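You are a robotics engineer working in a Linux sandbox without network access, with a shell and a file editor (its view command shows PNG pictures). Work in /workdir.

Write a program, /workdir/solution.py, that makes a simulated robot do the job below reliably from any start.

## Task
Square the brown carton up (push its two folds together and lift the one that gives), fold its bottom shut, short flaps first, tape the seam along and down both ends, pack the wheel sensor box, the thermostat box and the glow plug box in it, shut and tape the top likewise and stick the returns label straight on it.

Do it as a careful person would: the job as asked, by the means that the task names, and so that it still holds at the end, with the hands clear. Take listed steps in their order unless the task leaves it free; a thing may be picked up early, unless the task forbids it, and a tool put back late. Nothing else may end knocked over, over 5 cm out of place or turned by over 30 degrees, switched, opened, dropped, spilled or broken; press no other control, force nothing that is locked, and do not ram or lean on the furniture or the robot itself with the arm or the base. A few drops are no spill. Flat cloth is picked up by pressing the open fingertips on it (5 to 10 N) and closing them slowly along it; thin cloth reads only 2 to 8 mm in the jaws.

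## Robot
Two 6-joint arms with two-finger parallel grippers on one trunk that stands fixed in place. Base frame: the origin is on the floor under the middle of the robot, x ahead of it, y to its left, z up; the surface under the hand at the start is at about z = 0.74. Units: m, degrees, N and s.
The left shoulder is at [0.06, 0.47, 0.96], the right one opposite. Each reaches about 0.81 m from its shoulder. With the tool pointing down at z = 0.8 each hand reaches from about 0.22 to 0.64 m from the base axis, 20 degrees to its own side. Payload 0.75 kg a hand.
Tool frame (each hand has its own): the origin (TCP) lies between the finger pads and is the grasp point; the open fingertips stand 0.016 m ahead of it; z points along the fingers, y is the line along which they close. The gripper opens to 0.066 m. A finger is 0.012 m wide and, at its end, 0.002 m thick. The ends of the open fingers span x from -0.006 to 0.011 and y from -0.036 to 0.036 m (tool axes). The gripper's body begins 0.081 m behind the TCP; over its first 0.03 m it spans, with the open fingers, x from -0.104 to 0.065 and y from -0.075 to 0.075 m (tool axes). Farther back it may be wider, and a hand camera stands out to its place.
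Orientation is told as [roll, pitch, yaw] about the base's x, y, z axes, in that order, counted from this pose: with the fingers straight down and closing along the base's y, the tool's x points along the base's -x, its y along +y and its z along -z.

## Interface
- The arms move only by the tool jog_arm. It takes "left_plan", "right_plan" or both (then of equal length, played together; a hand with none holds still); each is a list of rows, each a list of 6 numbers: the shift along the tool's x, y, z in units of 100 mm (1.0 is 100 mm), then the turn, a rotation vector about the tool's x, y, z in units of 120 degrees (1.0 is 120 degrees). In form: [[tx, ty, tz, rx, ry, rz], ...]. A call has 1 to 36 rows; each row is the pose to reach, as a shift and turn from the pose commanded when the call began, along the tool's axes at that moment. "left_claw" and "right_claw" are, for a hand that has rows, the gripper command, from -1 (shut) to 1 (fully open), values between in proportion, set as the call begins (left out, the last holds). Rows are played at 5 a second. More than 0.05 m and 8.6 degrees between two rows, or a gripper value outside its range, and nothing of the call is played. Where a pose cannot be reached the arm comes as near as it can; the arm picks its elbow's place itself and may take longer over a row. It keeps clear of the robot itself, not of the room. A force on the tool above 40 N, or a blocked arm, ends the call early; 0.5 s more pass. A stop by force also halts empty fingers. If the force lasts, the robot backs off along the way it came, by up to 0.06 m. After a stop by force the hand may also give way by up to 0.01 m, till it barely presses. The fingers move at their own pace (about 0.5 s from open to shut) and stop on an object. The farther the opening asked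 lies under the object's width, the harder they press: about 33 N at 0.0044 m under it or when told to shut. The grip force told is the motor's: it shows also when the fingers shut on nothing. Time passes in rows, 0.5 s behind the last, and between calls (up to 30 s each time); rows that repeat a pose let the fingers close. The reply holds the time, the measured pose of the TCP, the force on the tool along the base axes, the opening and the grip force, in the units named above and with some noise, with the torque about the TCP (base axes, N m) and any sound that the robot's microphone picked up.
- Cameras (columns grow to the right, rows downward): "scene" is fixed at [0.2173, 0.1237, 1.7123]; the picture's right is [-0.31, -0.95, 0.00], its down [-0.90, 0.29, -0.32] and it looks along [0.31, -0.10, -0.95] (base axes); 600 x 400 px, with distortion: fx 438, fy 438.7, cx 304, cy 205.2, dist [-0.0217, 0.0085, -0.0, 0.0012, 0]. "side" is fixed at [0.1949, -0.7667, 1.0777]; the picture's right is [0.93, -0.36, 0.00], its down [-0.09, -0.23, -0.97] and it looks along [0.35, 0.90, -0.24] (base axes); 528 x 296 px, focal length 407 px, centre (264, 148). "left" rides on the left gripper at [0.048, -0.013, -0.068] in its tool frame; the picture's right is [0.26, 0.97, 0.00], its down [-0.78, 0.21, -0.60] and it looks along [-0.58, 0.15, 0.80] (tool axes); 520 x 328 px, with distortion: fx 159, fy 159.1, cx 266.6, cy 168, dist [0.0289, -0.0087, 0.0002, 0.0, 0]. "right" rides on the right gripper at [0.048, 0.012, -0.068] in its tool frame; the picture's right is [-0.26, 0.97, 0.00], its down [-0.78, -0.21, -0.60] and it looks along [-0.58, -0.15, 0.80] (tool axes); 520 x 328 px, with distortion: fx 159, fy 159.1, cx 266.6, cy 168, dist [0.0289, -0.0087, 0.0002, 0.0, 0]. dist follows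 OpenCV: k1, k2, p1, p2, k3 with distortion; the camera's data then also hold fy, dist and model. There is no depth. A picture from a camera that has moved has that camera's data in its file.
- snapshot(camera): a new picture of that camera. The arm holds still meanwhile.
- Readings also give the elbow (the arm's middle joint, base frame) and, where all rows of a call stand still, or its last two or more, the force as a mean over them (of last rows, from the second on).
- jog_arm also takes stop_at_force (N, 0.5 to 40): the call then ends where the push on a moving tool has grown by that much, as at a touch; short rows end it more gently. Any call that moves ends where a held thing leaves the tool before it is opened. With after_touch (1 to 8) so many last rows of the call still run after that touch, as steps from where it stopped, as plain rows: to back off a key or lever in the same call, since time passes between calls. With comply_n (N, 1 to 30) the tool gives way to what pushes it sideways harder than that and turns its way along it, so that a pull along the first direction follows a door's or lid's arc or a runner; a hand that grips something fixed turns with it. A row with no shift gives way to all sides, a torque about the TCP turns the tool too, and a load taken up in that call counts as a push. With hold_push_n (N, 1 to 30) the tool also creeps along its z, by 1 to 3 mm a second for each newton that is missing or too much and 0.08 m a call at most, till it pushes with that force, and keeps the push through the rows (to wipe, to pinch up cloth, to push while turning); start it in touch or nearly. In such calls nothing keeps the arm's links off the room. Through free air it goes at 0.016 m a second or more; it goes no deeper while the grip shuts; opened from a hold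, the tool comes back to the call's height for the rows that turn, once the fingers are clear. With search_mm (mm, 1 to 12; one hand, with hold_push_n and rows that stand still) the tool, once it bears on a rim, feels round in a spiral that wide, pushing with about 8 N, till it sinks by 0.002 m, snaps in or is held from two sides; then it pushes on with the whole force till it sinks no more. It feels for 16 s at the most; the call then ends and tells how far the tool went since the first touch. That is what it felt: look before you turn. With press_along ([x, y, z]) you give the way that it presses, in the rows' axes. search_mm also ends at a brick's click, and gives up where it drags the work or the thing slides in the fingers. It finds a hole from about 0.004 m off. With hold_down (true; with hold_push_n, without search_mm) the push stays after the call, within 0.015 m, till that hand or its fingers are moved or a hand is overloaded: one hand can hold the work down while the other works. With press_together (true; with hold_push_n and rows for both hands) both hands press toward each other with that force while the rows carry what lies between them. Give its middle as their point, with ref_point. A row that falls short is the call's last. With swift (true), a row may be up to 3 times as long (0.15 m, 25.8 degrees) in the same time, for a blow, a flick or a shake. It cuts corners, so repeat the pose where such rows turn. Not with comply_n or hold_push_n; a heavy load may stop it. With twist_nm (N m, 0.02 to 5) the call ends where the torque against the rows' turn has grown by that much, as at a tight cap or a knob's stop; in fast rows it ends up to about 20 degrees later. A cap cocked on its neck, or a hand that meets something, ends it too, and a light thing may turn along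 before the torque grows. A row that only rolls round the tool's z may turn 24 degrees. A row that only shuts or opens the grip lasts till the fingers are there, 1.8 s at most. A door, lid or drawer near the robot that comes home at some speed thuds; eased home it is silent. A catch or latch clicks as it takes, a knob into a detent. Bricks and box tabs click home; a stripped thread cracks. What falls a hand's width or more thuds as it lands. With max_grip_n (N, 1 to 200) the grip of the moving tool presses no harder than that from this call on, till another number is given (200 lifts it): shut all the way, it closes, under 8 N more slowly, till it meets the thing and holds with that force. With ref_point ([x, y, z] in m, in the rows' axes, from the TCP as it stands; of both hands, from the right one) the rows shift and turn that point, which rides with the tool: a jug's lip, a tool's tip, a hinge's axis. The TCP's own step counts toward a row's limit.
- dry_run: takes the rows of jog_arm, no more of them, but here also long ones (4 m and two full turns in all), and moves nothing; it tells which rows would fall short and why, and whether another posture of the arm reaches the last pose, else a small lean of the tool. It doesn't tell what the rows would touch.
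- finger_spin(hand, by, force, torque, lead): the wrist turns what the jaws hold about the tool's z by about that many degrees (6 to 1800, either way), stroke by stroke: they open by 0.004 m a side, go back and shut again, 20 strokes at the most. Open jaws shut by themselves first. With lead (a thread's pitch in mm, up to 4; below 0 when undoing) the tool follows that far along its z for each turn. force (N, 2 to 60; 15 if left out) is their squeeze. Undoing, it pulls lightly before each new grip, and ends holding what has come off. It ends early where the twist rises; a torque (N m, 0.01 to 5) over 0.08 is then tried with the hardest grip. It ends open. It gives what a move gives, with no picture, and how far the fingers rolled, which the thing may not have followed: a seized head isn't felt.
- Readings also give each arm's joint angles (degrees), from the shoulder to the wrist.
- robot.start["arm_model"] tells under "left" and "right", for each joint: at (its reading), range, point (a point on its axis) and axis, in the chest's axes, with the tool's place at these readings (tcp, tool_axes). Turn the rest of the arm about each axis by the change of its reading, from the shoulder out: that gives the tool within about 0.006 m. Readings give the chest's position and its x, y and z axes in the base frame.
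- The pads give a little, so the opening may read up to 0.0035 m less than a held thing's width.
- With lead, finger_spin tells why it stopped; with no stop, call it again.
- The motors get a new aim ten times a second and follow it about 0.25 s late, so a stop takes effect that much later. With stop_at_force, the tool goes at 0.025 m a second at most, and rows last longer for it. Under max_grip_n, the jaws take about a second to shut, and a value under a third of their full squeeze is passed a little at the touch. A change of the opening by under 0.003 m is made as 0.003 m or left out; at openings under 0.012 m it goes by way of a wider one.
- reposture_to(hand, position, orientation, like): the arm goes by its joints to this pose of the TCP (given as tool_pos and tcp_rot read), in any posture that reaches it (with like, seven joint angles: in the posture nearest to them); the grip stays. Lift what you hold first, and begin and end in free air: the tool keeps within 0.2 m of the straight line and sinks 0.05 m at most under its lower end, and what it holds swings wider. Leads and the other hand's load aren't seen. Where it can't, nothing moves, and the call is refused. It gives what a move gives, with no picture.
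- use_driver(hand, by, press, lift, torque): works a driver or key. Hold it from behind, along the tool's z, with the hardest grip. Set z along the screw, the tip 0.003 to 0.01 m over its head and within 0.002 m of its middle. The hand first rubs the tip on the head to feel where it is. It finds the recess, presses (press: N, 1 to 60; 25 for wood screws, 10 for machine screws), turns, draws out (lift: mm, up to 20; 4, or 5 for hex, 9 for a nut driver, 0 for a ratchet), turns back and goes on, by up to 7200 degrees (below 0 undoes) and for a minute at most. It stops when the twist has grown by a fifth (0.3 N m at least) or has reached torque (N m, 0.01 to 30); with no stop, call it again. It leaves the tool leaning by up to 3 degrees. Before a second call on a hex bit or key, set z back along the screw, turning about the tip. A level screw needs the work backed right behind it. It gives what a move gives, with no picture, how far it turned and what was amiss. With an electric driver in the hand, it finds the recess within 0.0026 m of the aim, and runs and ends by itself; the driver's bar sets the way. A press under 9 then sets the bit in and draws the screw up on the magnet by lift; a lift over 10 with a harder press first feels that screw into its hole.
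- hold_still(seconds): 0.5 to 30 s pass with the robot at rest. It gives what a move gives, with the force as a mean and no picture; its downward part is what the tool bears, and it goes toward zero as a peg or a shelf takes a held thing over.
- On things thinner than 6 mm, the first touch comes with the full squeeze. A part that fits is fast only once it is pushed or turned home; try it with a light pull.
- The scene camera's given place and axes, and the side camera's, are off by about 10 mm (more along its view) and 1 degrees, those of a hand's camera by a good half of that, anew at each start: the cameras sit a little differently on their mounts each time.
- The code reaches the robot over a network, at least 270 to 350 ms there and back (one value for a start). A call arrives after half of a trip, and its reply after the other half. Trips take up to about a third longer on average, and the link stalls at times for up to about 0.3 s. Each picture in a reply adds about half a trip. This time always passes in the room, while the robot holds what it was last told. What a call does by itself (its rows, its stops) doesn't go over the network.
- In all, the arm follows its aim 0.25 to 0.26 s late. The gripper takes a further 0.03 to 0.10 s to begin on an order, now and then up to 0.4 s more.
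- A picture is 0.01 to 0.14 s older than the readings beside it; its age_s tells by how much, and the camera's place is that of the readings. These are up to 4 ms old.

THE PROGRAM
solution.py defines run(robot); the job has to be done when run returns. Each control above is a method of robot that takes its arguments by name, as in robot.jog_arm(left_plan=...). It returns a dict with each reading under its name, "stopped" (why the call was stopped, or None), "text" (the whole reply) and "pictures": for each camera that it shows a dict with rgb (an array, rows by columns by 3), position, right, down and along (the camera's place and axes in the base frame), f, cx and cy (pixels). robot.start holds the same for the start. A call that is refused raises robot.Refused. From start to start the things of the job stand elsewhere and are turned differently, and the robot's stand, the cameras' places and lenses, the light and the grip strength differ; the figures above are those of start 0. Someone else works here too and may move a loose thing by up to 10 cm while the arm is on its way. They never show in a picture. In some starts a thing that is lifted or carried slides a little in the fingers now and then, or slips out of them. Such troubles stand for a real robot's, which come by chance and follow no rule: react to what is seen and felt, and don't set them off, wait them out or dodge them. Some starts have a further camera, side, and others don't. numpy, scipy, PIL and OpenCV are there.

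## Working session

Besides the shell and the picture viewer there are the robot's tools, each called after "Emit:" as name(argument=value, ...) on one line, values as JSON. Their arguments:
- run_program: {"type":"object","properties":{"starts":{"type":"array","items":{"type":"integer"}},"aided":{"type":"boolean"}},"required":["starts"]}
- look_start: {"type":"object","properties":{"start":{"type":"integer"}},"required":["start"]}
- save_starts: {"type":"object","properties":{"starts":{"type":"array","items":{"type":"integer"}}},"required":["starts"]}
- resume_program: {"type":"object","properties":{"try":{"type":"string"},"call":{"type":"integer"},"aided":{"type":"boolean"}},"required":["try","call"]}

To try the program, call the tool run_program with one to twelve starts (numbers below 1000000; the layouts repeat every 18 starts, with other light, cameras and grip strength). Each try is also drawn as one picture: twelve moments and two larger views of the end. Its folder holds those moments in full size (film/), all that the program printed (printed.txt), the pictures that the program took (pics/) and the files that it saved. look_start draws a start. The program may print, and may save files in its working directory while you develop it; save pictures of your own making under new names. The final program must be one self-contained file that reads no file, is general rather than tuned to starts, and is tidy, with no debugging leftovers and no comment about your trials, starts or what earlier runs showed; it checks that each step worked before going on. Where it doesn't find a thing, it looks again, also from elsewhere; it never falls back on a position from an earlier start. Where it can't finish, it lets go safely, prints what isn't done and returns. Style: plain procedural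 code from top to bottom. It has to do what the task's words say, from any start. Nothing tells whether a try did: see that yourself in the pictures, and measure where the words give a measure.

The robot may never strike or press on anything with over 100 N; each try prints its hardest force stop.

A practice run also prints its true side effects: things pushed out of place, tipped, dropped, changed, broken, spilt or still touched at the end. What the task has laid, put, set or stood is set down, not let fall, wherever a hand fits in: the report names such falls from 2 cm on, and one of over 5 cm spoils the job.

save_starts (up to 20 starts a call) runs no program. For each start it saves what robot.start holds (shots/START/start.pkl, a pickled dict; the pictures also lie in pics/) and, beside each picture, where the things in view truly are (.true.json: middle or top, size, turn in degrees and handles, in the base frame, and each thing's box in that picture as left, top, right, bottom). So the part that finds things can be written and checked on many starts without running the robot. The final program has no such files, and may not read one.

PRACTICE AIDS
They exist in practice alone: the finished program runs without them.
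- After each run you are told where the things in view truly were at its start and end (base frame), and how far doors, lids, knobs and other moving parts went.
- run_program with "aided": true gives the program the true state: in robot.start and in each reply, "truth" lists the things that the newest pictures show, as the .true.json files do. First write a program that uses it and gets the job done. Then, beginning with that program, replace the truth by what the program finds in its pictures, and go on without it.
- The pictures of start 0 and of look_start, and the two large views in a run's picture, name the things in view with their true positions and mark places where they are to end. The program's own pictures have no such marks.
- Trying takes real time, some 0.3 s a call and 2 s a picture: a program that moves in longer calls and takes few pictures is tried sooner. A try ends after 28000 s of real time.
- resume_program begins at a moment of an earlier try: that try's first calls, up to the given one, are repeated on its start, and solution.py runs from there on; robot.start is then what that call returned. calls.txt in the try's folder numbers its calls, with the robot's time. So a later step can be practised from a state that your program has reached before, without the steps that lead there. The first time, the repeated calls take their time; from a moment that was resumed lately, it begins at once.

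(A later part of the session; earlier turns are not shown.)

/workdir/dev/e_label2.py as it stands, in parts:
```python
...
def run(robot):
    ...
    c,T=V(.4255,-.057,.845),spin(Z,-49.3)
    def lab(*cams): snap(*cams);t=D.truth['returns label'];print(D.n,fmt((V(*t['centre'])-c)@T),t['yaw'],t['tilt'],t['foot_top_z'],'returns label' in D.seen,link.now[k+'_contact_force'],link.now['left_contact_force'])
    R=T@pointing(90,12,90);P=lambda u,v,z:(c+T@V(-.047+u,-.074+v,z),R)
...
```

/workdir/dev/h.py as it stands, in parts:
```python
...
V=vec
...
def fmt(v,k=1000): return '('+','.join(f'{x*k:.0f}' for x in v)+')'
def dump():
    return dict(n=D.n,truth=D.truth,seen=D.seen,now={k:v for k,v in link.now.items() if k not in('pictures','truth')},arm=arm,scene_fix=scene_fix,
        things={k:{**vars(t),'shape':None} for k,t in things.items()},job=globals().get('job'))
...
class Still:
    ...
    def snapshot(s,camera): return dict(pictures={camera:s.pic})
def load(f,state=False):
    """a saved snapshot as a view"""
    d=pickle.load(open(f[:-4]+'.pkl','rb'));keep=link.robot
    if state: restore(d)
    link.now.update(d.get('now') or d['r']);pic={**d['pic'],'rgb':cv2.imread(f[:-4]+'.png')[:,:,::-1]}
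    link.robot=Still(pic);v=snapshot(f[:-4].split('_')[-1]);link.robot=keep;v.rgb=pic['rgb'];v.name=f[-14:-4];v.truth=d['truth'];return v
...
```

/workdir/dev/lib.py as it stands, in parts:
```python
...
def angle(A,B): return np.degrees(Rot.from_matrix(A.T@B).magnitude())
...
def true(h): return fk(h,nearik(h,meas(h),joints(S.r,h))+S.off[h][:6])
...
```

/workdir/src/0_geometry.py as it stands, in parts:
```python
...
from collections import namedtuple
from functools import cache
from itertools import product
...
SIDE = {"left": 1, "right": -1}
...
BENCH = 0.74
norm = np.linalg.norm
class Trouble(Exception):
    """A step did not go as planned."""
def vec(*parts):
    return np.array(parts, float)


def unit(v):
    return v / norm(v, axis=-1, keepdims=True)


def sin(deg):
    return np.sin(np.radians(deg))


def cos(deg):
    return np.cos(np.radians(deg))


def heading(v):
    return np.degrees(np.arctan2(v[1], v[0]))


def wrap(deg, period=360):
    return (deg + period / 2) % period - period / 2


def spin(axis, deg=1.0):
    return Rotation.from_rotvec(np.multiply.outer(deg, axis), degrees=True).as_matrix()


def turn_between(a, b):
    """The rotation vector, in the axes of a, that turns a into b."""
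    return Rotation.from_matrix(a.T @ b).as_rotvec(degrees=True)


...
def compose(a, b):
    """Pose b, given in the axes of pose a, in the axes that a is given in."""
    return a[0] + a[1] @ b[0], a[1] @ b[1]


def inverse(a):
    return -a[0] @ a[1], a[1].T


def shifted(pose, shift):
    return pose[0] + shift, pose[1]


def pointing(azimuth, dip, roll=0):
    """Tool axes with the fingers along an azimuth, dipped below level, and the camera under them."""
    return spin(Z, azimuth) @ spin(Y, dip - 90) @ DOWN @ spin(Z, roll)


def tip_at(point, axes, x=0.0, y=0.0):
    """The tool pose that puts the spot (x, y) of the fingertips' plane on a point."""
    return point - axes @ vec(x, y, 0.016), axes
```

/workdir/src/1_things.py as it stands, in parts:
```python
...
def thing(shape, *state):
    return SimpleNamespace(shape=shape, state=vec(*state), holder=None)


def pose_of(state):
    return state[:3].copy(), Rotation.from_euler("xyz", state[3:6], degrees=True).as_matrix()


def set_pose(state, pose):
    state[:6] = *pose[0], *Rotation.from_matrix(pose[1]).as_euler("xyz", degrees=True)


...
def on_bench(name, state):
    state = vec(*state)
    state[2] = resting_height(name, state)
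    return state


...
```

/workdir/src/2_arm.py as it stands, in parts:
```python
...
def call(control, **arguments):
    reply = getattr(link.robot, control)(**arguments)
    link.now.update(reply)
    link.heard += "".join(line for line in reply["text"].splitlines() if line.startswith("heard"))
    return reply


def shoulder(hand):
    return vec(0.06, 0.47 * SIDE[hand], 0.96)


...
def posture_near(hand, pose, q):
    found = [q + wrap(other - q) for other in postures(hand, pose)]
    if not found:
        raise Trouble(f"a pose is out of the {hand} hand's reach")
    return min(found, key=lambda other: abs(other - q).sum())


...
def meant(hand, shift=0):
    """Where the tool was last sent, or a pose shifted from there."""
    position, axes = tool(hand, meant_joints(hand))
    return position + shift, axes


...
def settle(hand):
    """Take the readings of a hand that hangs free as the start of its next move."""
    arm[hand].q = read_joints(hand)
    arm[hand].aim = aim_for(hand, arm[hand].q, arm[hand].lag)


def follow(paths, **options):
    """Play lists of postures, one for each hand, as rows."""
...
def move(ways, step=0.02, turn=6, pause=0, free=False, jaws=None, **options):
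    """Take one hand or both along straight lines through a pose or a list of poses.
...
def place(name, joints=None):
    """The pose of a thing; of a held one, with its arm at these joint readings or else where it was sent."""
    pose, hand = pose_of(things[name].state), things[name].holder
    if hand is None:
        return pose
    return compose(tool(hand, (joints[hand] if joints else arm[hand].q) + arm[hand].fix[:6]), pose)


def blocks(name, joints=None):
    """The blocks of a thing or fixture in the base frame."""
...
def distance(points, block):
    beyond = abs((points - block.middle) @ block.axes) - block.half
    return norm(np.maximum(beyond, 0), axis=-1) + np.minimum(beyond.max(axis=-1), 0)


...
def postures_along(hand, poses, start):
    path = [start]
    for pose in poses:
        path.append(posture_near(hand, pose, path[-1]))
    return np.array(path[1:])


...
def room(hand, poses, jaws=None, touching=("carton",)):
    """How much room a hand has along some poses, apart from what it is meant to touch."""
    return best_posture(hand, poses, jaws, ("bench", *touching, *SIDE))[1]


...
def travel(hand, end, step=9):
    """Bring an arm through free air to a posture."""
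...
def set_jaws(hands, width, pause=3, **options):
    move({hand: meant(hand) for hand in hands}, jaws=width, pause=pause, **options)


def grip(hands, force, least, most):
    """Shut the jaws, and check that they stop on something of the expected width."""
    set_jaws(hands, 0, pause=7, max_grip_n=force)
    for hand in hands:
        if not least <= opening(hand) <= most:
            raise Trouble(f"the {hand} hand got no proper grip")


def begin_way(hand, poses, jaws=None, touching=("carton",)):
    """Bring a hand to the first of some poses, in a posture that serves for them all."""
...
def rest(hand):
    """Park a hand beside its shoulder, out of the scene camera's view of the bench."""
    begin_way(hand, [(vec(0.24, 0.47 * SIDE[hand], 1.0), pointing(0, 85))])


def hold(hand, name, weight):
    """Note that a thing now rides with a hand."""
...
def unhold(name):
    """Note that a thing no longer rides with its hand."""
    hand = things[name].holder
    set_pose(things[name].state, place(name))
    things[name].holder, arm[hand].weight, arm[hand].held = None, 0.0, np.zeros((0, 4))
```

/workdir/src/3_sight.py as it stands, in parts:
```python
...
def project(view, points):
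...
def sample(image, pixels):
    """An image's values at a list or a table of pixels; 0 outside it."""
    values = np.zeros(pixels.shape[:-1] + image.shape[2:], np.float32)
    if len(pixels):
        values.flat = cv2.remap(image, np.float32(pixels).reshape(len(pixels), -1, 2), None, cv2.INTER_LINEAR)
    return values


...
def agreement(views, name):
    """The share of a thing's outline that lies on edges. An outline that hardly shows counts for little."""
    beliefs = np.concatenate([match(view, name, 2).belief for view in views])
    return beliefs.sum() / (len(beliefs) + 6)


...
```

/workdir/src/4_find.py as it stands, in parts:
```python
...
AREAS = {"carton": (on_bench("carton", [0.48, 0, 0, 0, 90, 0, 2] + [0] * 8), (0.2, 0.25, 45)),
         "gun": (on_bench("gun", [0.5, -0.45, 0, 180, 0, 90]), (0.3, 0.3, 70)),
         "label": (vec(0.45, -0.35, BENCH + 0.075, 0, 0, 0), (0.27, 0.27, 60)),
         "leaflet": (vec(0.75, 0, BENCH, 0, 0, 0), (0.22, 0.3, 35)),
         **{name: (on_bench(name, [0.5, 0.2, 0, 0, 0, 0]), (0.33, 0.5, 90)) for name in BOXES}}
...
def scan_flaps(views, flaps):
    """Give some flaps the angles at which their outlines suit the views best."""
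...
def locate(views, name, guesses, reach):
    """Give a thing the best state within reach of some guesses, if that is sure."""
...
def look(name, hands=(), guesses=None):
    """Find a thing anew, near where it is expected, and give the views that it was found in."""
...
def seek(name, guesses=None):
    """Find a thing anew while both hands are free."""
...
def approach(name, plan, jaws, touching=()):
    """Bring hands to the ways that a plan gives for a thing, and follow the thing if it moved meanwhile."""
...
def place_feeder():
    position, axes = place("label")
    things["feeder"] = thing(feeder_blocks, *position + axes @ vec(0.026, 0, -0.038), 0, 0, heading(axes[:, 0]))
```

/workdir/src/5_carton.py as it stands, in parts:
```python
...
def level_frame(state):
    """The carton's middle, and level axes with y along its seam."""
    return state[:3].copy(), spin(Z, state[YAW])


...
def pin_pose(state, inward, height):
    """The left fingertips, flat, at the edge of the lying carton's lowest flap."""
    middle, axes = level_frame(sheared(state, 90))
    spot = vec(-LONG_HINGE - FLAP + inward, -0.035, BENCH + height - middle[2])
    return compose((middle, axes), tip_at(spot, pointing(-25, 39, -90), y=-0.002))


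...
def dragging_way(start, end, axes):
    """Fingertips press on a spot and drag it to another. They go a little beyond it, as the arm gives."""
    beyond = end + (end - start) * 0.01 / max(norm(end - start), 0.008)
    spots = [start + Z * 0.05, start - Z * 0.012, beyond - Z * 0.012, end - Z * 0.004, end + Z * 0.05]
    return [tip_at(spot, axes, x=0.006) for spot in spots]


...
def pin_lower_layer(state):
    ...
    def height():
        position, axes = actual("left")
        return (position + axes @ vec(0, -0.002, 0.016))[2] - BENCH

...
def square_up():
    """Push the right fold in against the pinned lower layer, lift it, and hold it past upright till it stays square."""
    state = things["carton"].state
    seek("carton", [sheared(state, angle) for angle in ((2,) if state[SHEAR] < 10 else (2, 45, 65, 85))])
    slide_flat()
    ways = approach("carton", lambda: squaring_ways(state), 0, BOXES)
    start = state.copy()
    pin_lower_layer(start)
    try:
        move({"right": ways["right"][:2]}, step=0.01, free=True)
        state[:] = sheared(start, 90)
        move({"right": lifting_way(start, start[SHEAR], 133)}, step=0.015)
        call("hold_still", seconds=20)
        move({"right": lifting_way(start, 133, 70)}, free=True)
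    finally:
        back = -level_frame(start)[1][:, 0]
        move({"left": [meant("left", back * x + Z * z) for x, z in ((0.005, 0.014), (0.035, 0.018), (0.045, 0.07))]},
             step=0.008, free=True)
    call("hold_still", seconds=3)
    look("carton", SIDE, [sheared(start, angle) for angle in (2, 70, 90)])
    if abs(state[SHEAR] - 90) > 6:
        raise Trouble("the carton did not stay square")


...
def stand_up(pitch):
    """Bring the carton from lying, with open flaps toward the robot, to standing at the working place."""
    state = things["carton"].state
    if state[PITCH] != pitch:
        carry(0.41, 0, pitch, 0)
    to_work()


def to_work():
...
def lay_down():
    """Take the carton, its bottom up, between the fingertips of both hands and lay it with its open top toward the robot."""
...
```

```bash
cd /workdir && sed -i 's/y=-0.002))/y=0.002))/; s/vec(0, -0.002, 0.016)/vec(0, 0.002, 0.016)/' src/5_carton.py && cat >> src/4_find.py <<'E'


def look_in_hand(name):
    """See how a held thing sits between the fingers, in which it may have slid."""
    state, found = things[name].state, []
    views, before = [snapshot(things[name].holder)], state.copy()
    for slide in (0, -0.015, 0.015):
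        state[:] = before + [slide, 0, 0, 0, 0, 0]
        fit(views, [name], [(state, [0.01, 0.0005, 0.005, 0.5, 5, 0.5])], (25, 15, 8, 4, 3))
        found.append((agreement(views, name), state.copy()))
    score, state[:] = max(found, key=lambda pair: pair[0])
    if score < 0.35:
        state[:] = before
        raise Trouble(f"the {name} is not seen in the hand")
E
cat > src/6_seal.py <<'E'
# ---------------------------------------------------------------- folding and taping

GUN_GRIP = vec(0.182, 0.033, 0.007), spin(Z, 180)


def upper_flaps():
    return FLAPS[round(cos(things["carton"].state[PITCH]))]


def at_carton(spot, axes, x=0.0):
    """The tool pose with the fingertips at a spot, all in the carton's level axes."""
    return compose(level_frame(things["carton"].state), tip_at(spot, axes, x))


def beside_flap(hinge, angle, radius, gap):
    """A spot outside a flap that is folded in by an angle."""
    out = unit(hinge * [1, 1, 0])
    return hinge + (Z * cos(angle) - out * sin(angle)) * radius + (out * cos(angle) + Z * sin(angle)) * gap


def fold_short_flaps():
    """Fold both short flaps far in and hold them there, so that they spring back only to level."""
    def push(hand, angle, gap=0.002):
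        spot = beside_flap(vec(0, END * SIDE[hand], SHORT_HINGE), angle, np.interp(angle, (90, 135), (0.06, 0.04)), gap)
        axes = pointing(-90 if hand == "left" else 60, np.interp(angle, (0, 90, 150), (55, 60, 75)))
        return at_carton(spot + X * 0.015 * (hand == "right"), axes, np.interp(angle, (30, 60), (-0.006, 0.006)))

    def plan():
        return {hand: [push(hand, 0, 0.03)] + [push(hand, angle) for angle in range(0, 161, 5)] for hand in SIDE}

    seek("carton")
    if things["carton"].state[upper_flaps()].max() < 20:
        to_work()
    move(approach("carton", plan, 0, BOXES))
    call("hold_still", seconds=12)
    move({hand: [push(hand, angle) for angle in range(150, 49, -10)] + [push(hand, 40, 0.06)] for hand in SIDE}, free=True)
    state, flaps = things["carton"].state, upper_flaps()[:2]
    state[flaps] = 93
    scan_flaps(look("carton", SIDE), flaps)
    if state[flaps].min() < 84:
        raise Trouble("a short flap springs up again")


def holding_pose(height):
    """The left fingertips across the seam."""
    return at_carton(vec(0.006, 0.07, LID + height), pointing(-90, 50), 0.006)


def fold_long_flaps():
    """Fold both long flaps shut, and leave the left hand holding them down."""
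    def push(hand, angle, gap=0.008):
        if hand == "left":
            return at_carton(beside_flap(vec(FLANK, 0, LONG_HINGE), angle, 0.074, gap) + Y * 0.06, pointing(-110, 50))
        radius = np.interp(angle, (45, 90), (0.07, 0.05))
        return at_carton(beside_flap(vec(-FLANK, 0, LONG_HINGE), angle, radius, gap) + Y * 0.045, pointing(0, 45))

    def plan():
        return {hand: [push(hand, 0, 0.03)] + [push(hand, angle) for angle in range(0, 91, 5)] for hand in SIDE}

    state = things["carton"].state
    move(approach("carton", plan, 0))
    state[upper_flaps()] = 90
    move({"left": holding_pose(0.006), "right": push("right", 90, -0.01)}, step=0.004, turn=3)
    set_jaws(["left"], 0.06, pause=4)
    move({"left": holding_pose(-0.012)}, step=0.004)
    move({"right": [push("right", 90, 0.015), push("right", 30, 0.05)]}, step=0.01, free=True)


def raising_path(gun):
    """Postures that grip the lying gun and tip it up on its roller, the wrist bending in the arm's own plane."""
    start, axes = compose(gun, GUN_GRIP)
    across = unit(np.cross(Z, start - shoulder("right")))
    foot = (vec(0, 0, 0.029) - GUN_GRIP[0]) @ GUN_GRIP[1]
    way = []
    for share in np.linspace(0, 1, 13):
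        turned = spin(across, -64 * share) @ axes @ spin(Z, 35 * min(1, 1.2 * share))
        position = gun[0] + Z * (0.011 * sin(64 * share) - 0.029) - turned @ foot
        way.append((position - across * (across @ (position - start)), turned))
    way += [shifted(way[-1], Z * height) for height in (0.01, 0.02, 0.04, 0.06, 0.08, 0.1)]
    return postures_along("right", way, posture_near("right", way[0], vec(0, 30, 70, 0, 80, 0)))


def take_gun():
    def plan():
        pose = compose(place("gun"), GUN_GRIP)
        return {"right": [shifted(pose, Z * 0.05), pose]}

    move(approach("gun", plan, 0.045), step=0.008)
    grip(["right"], 200, 0.017, 0.026)
    path = raising_path(place("gun"))
    hold("right", "gun", 3)
    follow({"right": path[:13]})
    arm["right"].weight = 5
    follow({"right": path[13:]})
    settle("right")


def put_gun_back():
    path = raising_path(job.gun_home)
    travel("right", path[-1])
    follow({"right": path[:11:-1]})
    arm["right"].weight = 3
    follow({"right": path[11::-1]})
    unhold("gun")
    set_pose(things["gun"].state, job.gun_home)
    set_jaws(["right"], 0.045)
    move({"right": meant("right", Z * 0.06)}, free=True)
    look("gun", ["right"])


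def roller_pose(y, z, facing, pitch, force, gap=0.0):
    """The tool pose that has the gun's roller press on a spot along the seam or under it.

    facing is the way that the carton faces there, pitch that of the handle, both about the axis across the seam.
    """
    normal, handle = vec(0, sin(facing), cos(facing)), vec(0, cos(pitch), sin(pitch))
    roller = vec(0, y, LID + z) + normal * (ROLLER + gap)
    position, axes = compose((roller, np.c_[handle, np.cross(X, handle), X]), inverse(pose_of(things["gun"].state)))
    give, twist = normal * force * vec(0, 0.0014, 0.001), np.cross(roller - position, normal * force) * 5
    return compose(level_frame(things["carton"].state), (position - give, spin(-twist) @ axes))


def draw_tape(tail):
    """Roll tape up one end, along the seam and down the other end, and cut it there."""
    def roll(*stops, **options):
        move({"right": [roller_pose(*stop) for stop in stops]}, step=0.006, turn=3, **options)

    def steadying_pose(height):
        return at_carton(vec(0.07, 0.06, LID + height), pointing(-152, 48), 0.006)

    end = END + BOARD / 2
    begin_way("right", [roller_pose(-end, 0.03, -90, 95, 0, 0.03), roller_pose(-end, -tail, -90, 95, 0, 0.015)])
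    look("carton", ["left"])
    look_in_hand("gun")
    roll((-end, 0, -90, 95, 0, 0.025), (-end, -tail - 0.004, -90, 95, 0, 0.015), (-end, -tail, -90, 95, 0, 0.009), free=True)
    link.heard = ""
    roll((-end, -tail, -90, 95, 5), (-end, 0, -90, 95, 5), (-end, 0, -80, 92, 0, 0.003), (-end, 0, -40, 88, 0, 0.005),
         (-end + 0.012, 0, 0, 85, 0, 0.004), (-end + 0.014, 0, 0, 85, 15), (-0.03, 0, 0, 80, 15))
    if "rip" not in link.heard:
        raise Trouble("the tape does not take hold")
    move({"left": meant("left", Z * 0.03)}, free=True)
    move({"left": steadying_pose(0.02)}, jaws=0)
    move({"left": steadying_pose(-0.012)}, step=0.005)
    roll((end, 0, 0, 78, 15), (end, 0, 45, 75, 0), (end, 0, 80, 60, 0, 0.004), (end, -0.015, 90, 30, 0, 0.004))
    roll((end, -0.015, 90, 30, 6), (end, -tail, 90, 30, 6))
    roll(*[(end, -tail, 90, pitch, 3) for pitch in (40, 50, 60)], (end, -tail, 90, 50, 0, 0.04))
    move({"right": [roller_pose(end, 0.05, 90, 50, 0, 0.04), roller_pose(-end - 0.08, 0.05, 90, 80, 0)]}, free=True)
    move({"left": meant("left", Z * 0.04)}, free=True)


def tape_share(views, spots, facing):
    """The share of some spots, given in the carton's level axes, at which a view shows tape."""
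    middle, axes = level_frame(things["carton"].state)
    points = middle + spots @ axes.T
    seen = [sample(view.shows["orange"], project(view, points)) for view in views
            if (eye(view)[0] - points[0]) @ axes @ facing > 0.02]
    return np.max(seen, axis=0).mean()


def check_tape():
    """Look at the seam and at both ends."""
    begin_way("left", [at_carton(vec(0, 0.21, 0.06), pointing(-90, 40, 180))], 0.066, ())
    begin_way("right", [at_carton(vec(0, -0.21, 0.08), pointing(75, 50, 180))], 0.066, ())
    views = look("carton", SIDE)
    shares = [tape_share(views, np.linspace((0.008, -0.115, LID), (0.008, 0.115, LID), 40), Z)]
    shares += [tape_share(views, np.linspace((0, s * END, LID - 0.005), (0, s * END, LID - 0.04), 10), s * Y) for s in (1, -1)]
    print("tape", np.round(shares, 2))
    if min(shares) < 0.9:
        raise Trouble("the tape does not lie all along the seam and down both ends")


def seal():
    """Shut the long flaps of the carton's upper end and tape them."""
    state = things["carton"].state
    fold_long_flaps()
    take_gun()
    draw_tape(0.058 if state[PITCH] == 180 else 0.047)
    put_gun_back()
    check_tape()
E
cat > src/7_pack.py <<'E'
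# ---------------------------------------------------------------- packing

FLOOR = BENCH + 2 * BOARD
# For each box in turn: its place across the carton, its tilt, and how far above the floor it is let go.
SLOTS = [(-0.028, 17, 0.002), (0.028, -17, 0.002), (0.003, 0, 0.007)]


def box_opening(name):
    return min(BOXES[name][1][1] + 0.016, 0.066)


def picking_way(name):
    """The best way to come down on a box, and the room that it has."""
    state, height = things[name].state, BOXES[name][1][2]
    poses = [(state[:3] + Z * (height / 2 - 0.004), pointing(state[YAW] + turn, 70)) for turn in (0, 180)]
    ways = [[shifted(pose, Z * 0.055), pose] for pose in poses]
    return max([(way, room("left", way, box_opening(name), [name])) for way in ways], key=lambda pair: pair[1])


def freeing_way(name):
    """The way to drag a box to the nearest place where the hand has reach and room to take it."""
    state = things[name].state
    start, top = state[:3].copy(), Z * BOXES[name][1][2] / 2
    own = blocks(name)[0]
    rim = own.middle + (np.array(list(product(np.linspace(-1, 1, 7), (-1, 0, 1), [0]))) * own.half) @ own.axes.T
    others = [block for other in things if other != name for block in blocks(other)]
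    for far, turn in product((0.03, 0.06, 0.09, 0.13), range(0, 360, 30)):
        shift = spin(Z, turn) @ X * far
        clear = np.min([distance(rim + np.linspace(0 * X, shift, 9)[:, None], block).min(axis=1) for block in others], axis=0)
        state[:3] = start + shift
        good = clear.min() > min(clear[0] - 0.001, 0.005) and state[0] > min(start[0], 0.37) and picking_way(name)[1] > 0.01
        state[:3] = start
        if good:
            return dragging_way(start + top, start + top + shift, pointing(heading(start - shoulder("left")), 60))
    raise Trouble(f"there is no way to get at the {name}")


def take_box(name):
    for _ in range(5):
        way, space = picking_way(name)
        if space < 0.001:
            move(approach(name, lambda: {"left": freeing_way(name)}, 0.02), step=0.008, free=True)
        else:
            begin_way("left", way, box_opening(name), [name])
        look(name, ["left"])
        way, space = picking_way(name)
        if space > -0.001 and norm(way[0][0] - meant("left")[0]) < 0.012 and norm(turn_between(way[0][1], meant("left")[1])) < 10:
            move({"left": way}, step=0.008, jaws=box_opening(name))
            grip(["left"], 14, BOXES[name][1][1] - 0.006, BOXES[name][1][1] + 0.004)
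            hold("left", name, 1)
            move({"left": shifted(way[0], Z * 0.02)}, free=True)
            return
    raise Trouble(f"the {name} cannot be taken")


def entering_way(pose):
    """The way into the open carton, down to a pose."""
    seam = level_frame(things["carton"].state)[1][:, 1]
    return [shifted(pose, Z * (BENCH + height - pose[0][2]) + seam * back) for height, back in ((0.25, 0.05), (0.16, 0))] + [pose]


def spread_boxes(width):
    """Push the two packed boxes to the long walls with the backs of the fingers."""
    way = entering_way(at_carton(Z * -0.027, pointing(-90, 70)))
    begin_way("left", way, 0, ("carton", *BOXES))
    move({"left": way}, step=0.012)
    set_jaws(["left"], width + 0.003, pause=4)
    move({"left": way[1::-1]}, jaws=0.045, free=True)
    for name, side in zip(job.packed, (-1, 1)):
        things[name].state[:3] += level_frame(things["carton"].state)[1][:, 0] * side * 0.03


def pack(name):
    """Set a box down in the carton, along the seam and clear of where the short flaps swing."""
    across, tilt, lift = SLOTS[len(job.packed)]
    state, size = things[name].state, BOXES[name][1]

    def plan():
        middle, axes = level_frame(things["carton"].state)
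        spot = middle * [1, 1, 0] + axes[:, 0] * (across - sin(tilt) * (size[2] / 2 - 0.004))
        spot[2] = FLOOR + lift + (size[2] * cos(tilt) + size[1] * abs(sin(tilt))) / 2
        poses = [compose((spot, axes @ spin(Y, tilt) @ spin(Z, turn)), inverse(pose_of(state))) for turn in (90, -90)]
        return {"left": entering_way(min(poses, key=lambda pose: pose[1][:, 2] @ axes[:, 1]))}

    if not things[name].holder:
        seek("carton")
        to_work()
        rest("right")
        if len(job.packed) == 2:
            spread_boxes(size[1])
        seek(name)
        take_box(name)
    approach("carton", plan, None, BOXES)
    look_in_hand(name)
    way = plan()["left"]
    move({"left": way}, step=0.012)
    unhold(name)
    set_jaws(["left"], size[1] + 0.01)
    move({"left": way[1]}, step=0.015, free=True)
    state[2:YAW] = FLOOR + size[2] / 2, 0, 0
    look(name, ["left"])
    move({"left": way[0]}, step=0.015, free=True)
    job.packed.append(name)


# ---------------------------------------------------------------- the label

def take_label():
    """Pinch the label where it sticks out of the feeder, and draw it off."""
    def plan():
        ways = []
        for azimuth in (90, 70, 50):
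            pose = vec(-0.047, -0.032, 0), pointing(azimuth, 12, 90)
            shifts = [vec(-0.015, -0.04, 0.004), vec(0, -0.012, 0), 0 * X, vec(-0.01, 0, 0.004), vec(-0.04, 0, 0.03), vec(-0.05, 0, 0.1)]
            ways.append([compose(place("label"), shifted(pose, shift)) for shift in shifts])
        return {"right": max(ways, key=lambda way: min(room("right", way, 0.03, ("label", "feeder")), 0.004))}

    seek("label")
    place_feeder()
    way = approach("label", plan, 0.03, ["feeder"])["right"]
    move({"right": way[:2]}, step=0.008, free=True)
    move({"right": way[2]}, step=0.005)
    grip(["right"], 200, -1, 0.004)
    hold("right", "label", 0)
    move({"right": way[3:]}, step=0.008, free=True)


def stick_label():
    """Lay the label on the nearer top flap, along the seam, and press it on all over."""
    def lay(height, aside=0.0):
        pose = vec(-0.042 - aside, -min(height, 0.04)**2 / 0.22, LID + height), spin(Z, -90)
        return compose(compose(level_frame(things["carton"].state), pose), pinch)

    def press(y, height):
        return at_carton(vec(-0.04, y, LID + height), pointing(-135, 52), 0.006)

    if not things["label"].holder:
        rest("left")
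        take_label()
    state = things["label"].state
    pinch = inverse(pose_of(state))
    approach("carton", lambda: {"right": [lay(0.1), lay(0.011)]}, None)
    move({"right": lay(0.06)}, free=True)
    move({"right": [lay(height) for height in (0.04, 0.03, 0.02, 0.011)]}, step=0.004)
    unhold("label")
    state[2:YAW] = BENCH + 2 * LID, 0, 0
    begin_way("left", [press(-0.035, 0.04), press(0, 0)], 0, ("carton", "label"))
    move({"left": [press(-0.035, -0.012), press(-0.035, 0.012), press(0, 0.015), press(0, -0.012)]}, step=0.008)
    move({"right": lay(0.015)}, jaws=0.013, pause=3)
    move({"right": [lay(0.015, 0.04), lay(0.05, 0.08)]}, step=0.004, free=True)
    move({"left": press(0, 0.03)}, step=0.008, free=True)
    rest("right")
    set_jaws(["left"], 0.03)
    move({"left": [at_carton(vec(-0.042, y, LID + height), pointing(-90, 55), 0.006)
                   for y in np.linspace(-0.05, 0.05, 7) for height in (0.012, -0.01, 0.012)]}, step=0.008, free=True)
    move({"left": meant("left", Z * 0.06)}, jaws=0.066, free=True)
    look("carton", ["left"])
    look("label", ["left"])
    if abs(wrap(state[YAW] - things["carton"].state[YAW], 90)) > 5:
        print("The label is stuck on, but askew.")
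E
cat > src/8_job.py <<'E'
# ---------------------------------------------------------------- the job

def turned_states(*pitches):
    state = things["carton"].state
    return [on_bench("carton", [*state[:PITCH], pitch, *state[YAW:]]) for pitch in pitches]


def stand_bottom_up():
    seek("carton", turned_states(90, 180))
    stand_up(180)


def turn_over():
    seek("carton", turned_states(180, 270, 360))
    if things["carton"].state[PITCH] == 180:
        lay_down()
    stand_up(360)


def clear_away():
    for hand in SIDE:
        rest(hand)


STEPS = [("finding the things", survey),
         ("squaring the carton", square_up),
         ("standing it bottom up", stand_bottom_up),
         ("folding the bottom's short flaps", fold_short_flaps),
         ("shutting and taping the bottom", seal),
         ("turning the carton over", turn_over),
         *[(f"packing the {name}", partial(pack, name)) for name in BOXES],
         ("folding the top's short flaps", fold_short_flaps),
         ("shutting and taping the top", seal),
         ("sticking the label on", stick_label),
         ("taking the hands clear", clear_away)]
E
sed -i 's/from functools import cache/from functools import cache, partial/' src/0_geometry.py
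cat > dev/t_layouts.py <<'E'
from h import *
import json
L={}
for i in range(18):
    s=pickle.load(open(f'/workdir/shots/{i}/start.pkl','rb'));link.now.update(s);things.clear();scene_fix[:]=0;T={}
    for k in SIDE: settle(k)
    for f in glob.glob(f'/workdir/shots/{i}/pics/*.true.json'):
        d=json.load(open(f))
        for t in (d if isinstance(d,list) else d.get('things',d.get('truth'))): T[t['name']]=t
    link.robot=Still(s['pictures']['scene']);v=snapshot('scene');ok={}
    for n,(g,r) in AREAS.items(): things[n]=thing(SHAPES[n],*g);ok[n]=locate([v],n,[g],r) and round(float(agreement([v],n)),2)
    known=[n for n in('label',*BOXES) if n.replace('label','returns label') in T]
    for n in known: t=T[n.replace('label','returns label')];things[n].state[[0,1,5]]=*t['centre'][:2],t['yaw']+90*(n=='label')
    fit([v],list(things),[(scene_fix,[12,12,20,1,1,1])]+[(things[n].state,[.03,.03,0,0,0,3]) for n in things if n not in known],(15,10,6,3,2))
    print(i,*[f"{n[:3]} {ok[n]} {fmt(t.state[[0,1,5]]*V(1,1,.001))}" for n,t in list(things.items())[:4]],[ok[n] for n in BOXES],flush=True)
    L[i]={n:t.state.copy() for n,t in things.items()}
pickle.dump(L,open('/workdir/dev/layouts.pkl','wb'))
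E
cd dev && time python3 t_layouts.py
```

```text
Traceback (most recent call last):
  File "/workdir/dev/t_layouts.py", line 10, in <module>
    link.robot=Still(s['pictures']['scene']);v=snapshot('scene');ok={}
                                               ~~~~~~~~^^^^^^^^^
  File "/workdir/src/3_sight.py", line 16, in snapshot
    picture = call("snapshot", camera=camera)["pictures"][camera]
              ~~~~^^^^^^^^^^^^^^^^^^^^^^^^^^^
  File "/workdir/src/2_arm.py", line 30, in call
    link.heard += "".join(line for line in reply["text"].splitlines() if line.startswith("heard"))
                                           ~~~~~^^^^^^^^
KeyError: 'text'

real	0m0.352s
user	0m0.500s
sys	0m0.043s
```

```bash
cd /workdir && ls && wc -l src/*.py dev/*.py
```

```text
dev
old
pics
runs
shots
solution.py
src
start0
v
    83 src/0_geometry.py
    93 src/1_things.py
   357 src/2_arm.py
   220 src/3_sight.py
   150 src/4_find.py
   199 src/5_carton.py
   179 src/6_seal.py
   160 src/7_pack.py
    35 src/8_job.py
    79 dev/camfit.py
   189 dev/e1.py
    35 dev/e_flaps.py
    34 dev/e_flip.py
    22 dev/e_fork.py
    36 dev/e_gundown.py
    39 dev/e_hold.py
    14 dev/e_label.py
    16 dev/e_label2.py
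    27 dev/e_pack.py
    32 dev/e_pin.py
    37 dev/e_roll.py
    21 dev/e_short.py
    36 dev/e_square.py
    26 dev/e_squeeze.py
    31 dev/e_squeeze2.py
    30 dev/e_tape.py
    10 dev/e_top.py
    49 dev/e_turn.py
    25 dev/e_yaw.py
     5 dev/end.py
    57 dev/h.py
    14 dev/joff.py
   309 dev/lib.py
    50 dev/mock.py
    20 dev/mont.py
    16 dev/t_carton.py
    29 dev/t_design.py
    23 dev/t_dims.py
    39 dev/t_dry.py
    19 dev/t_find.py
    11 dev/t_kin.py
    17 dev/t_layouts.py
     8 dev/t_leaf.py
    32 dev/t_sag.py
  2913 total
```

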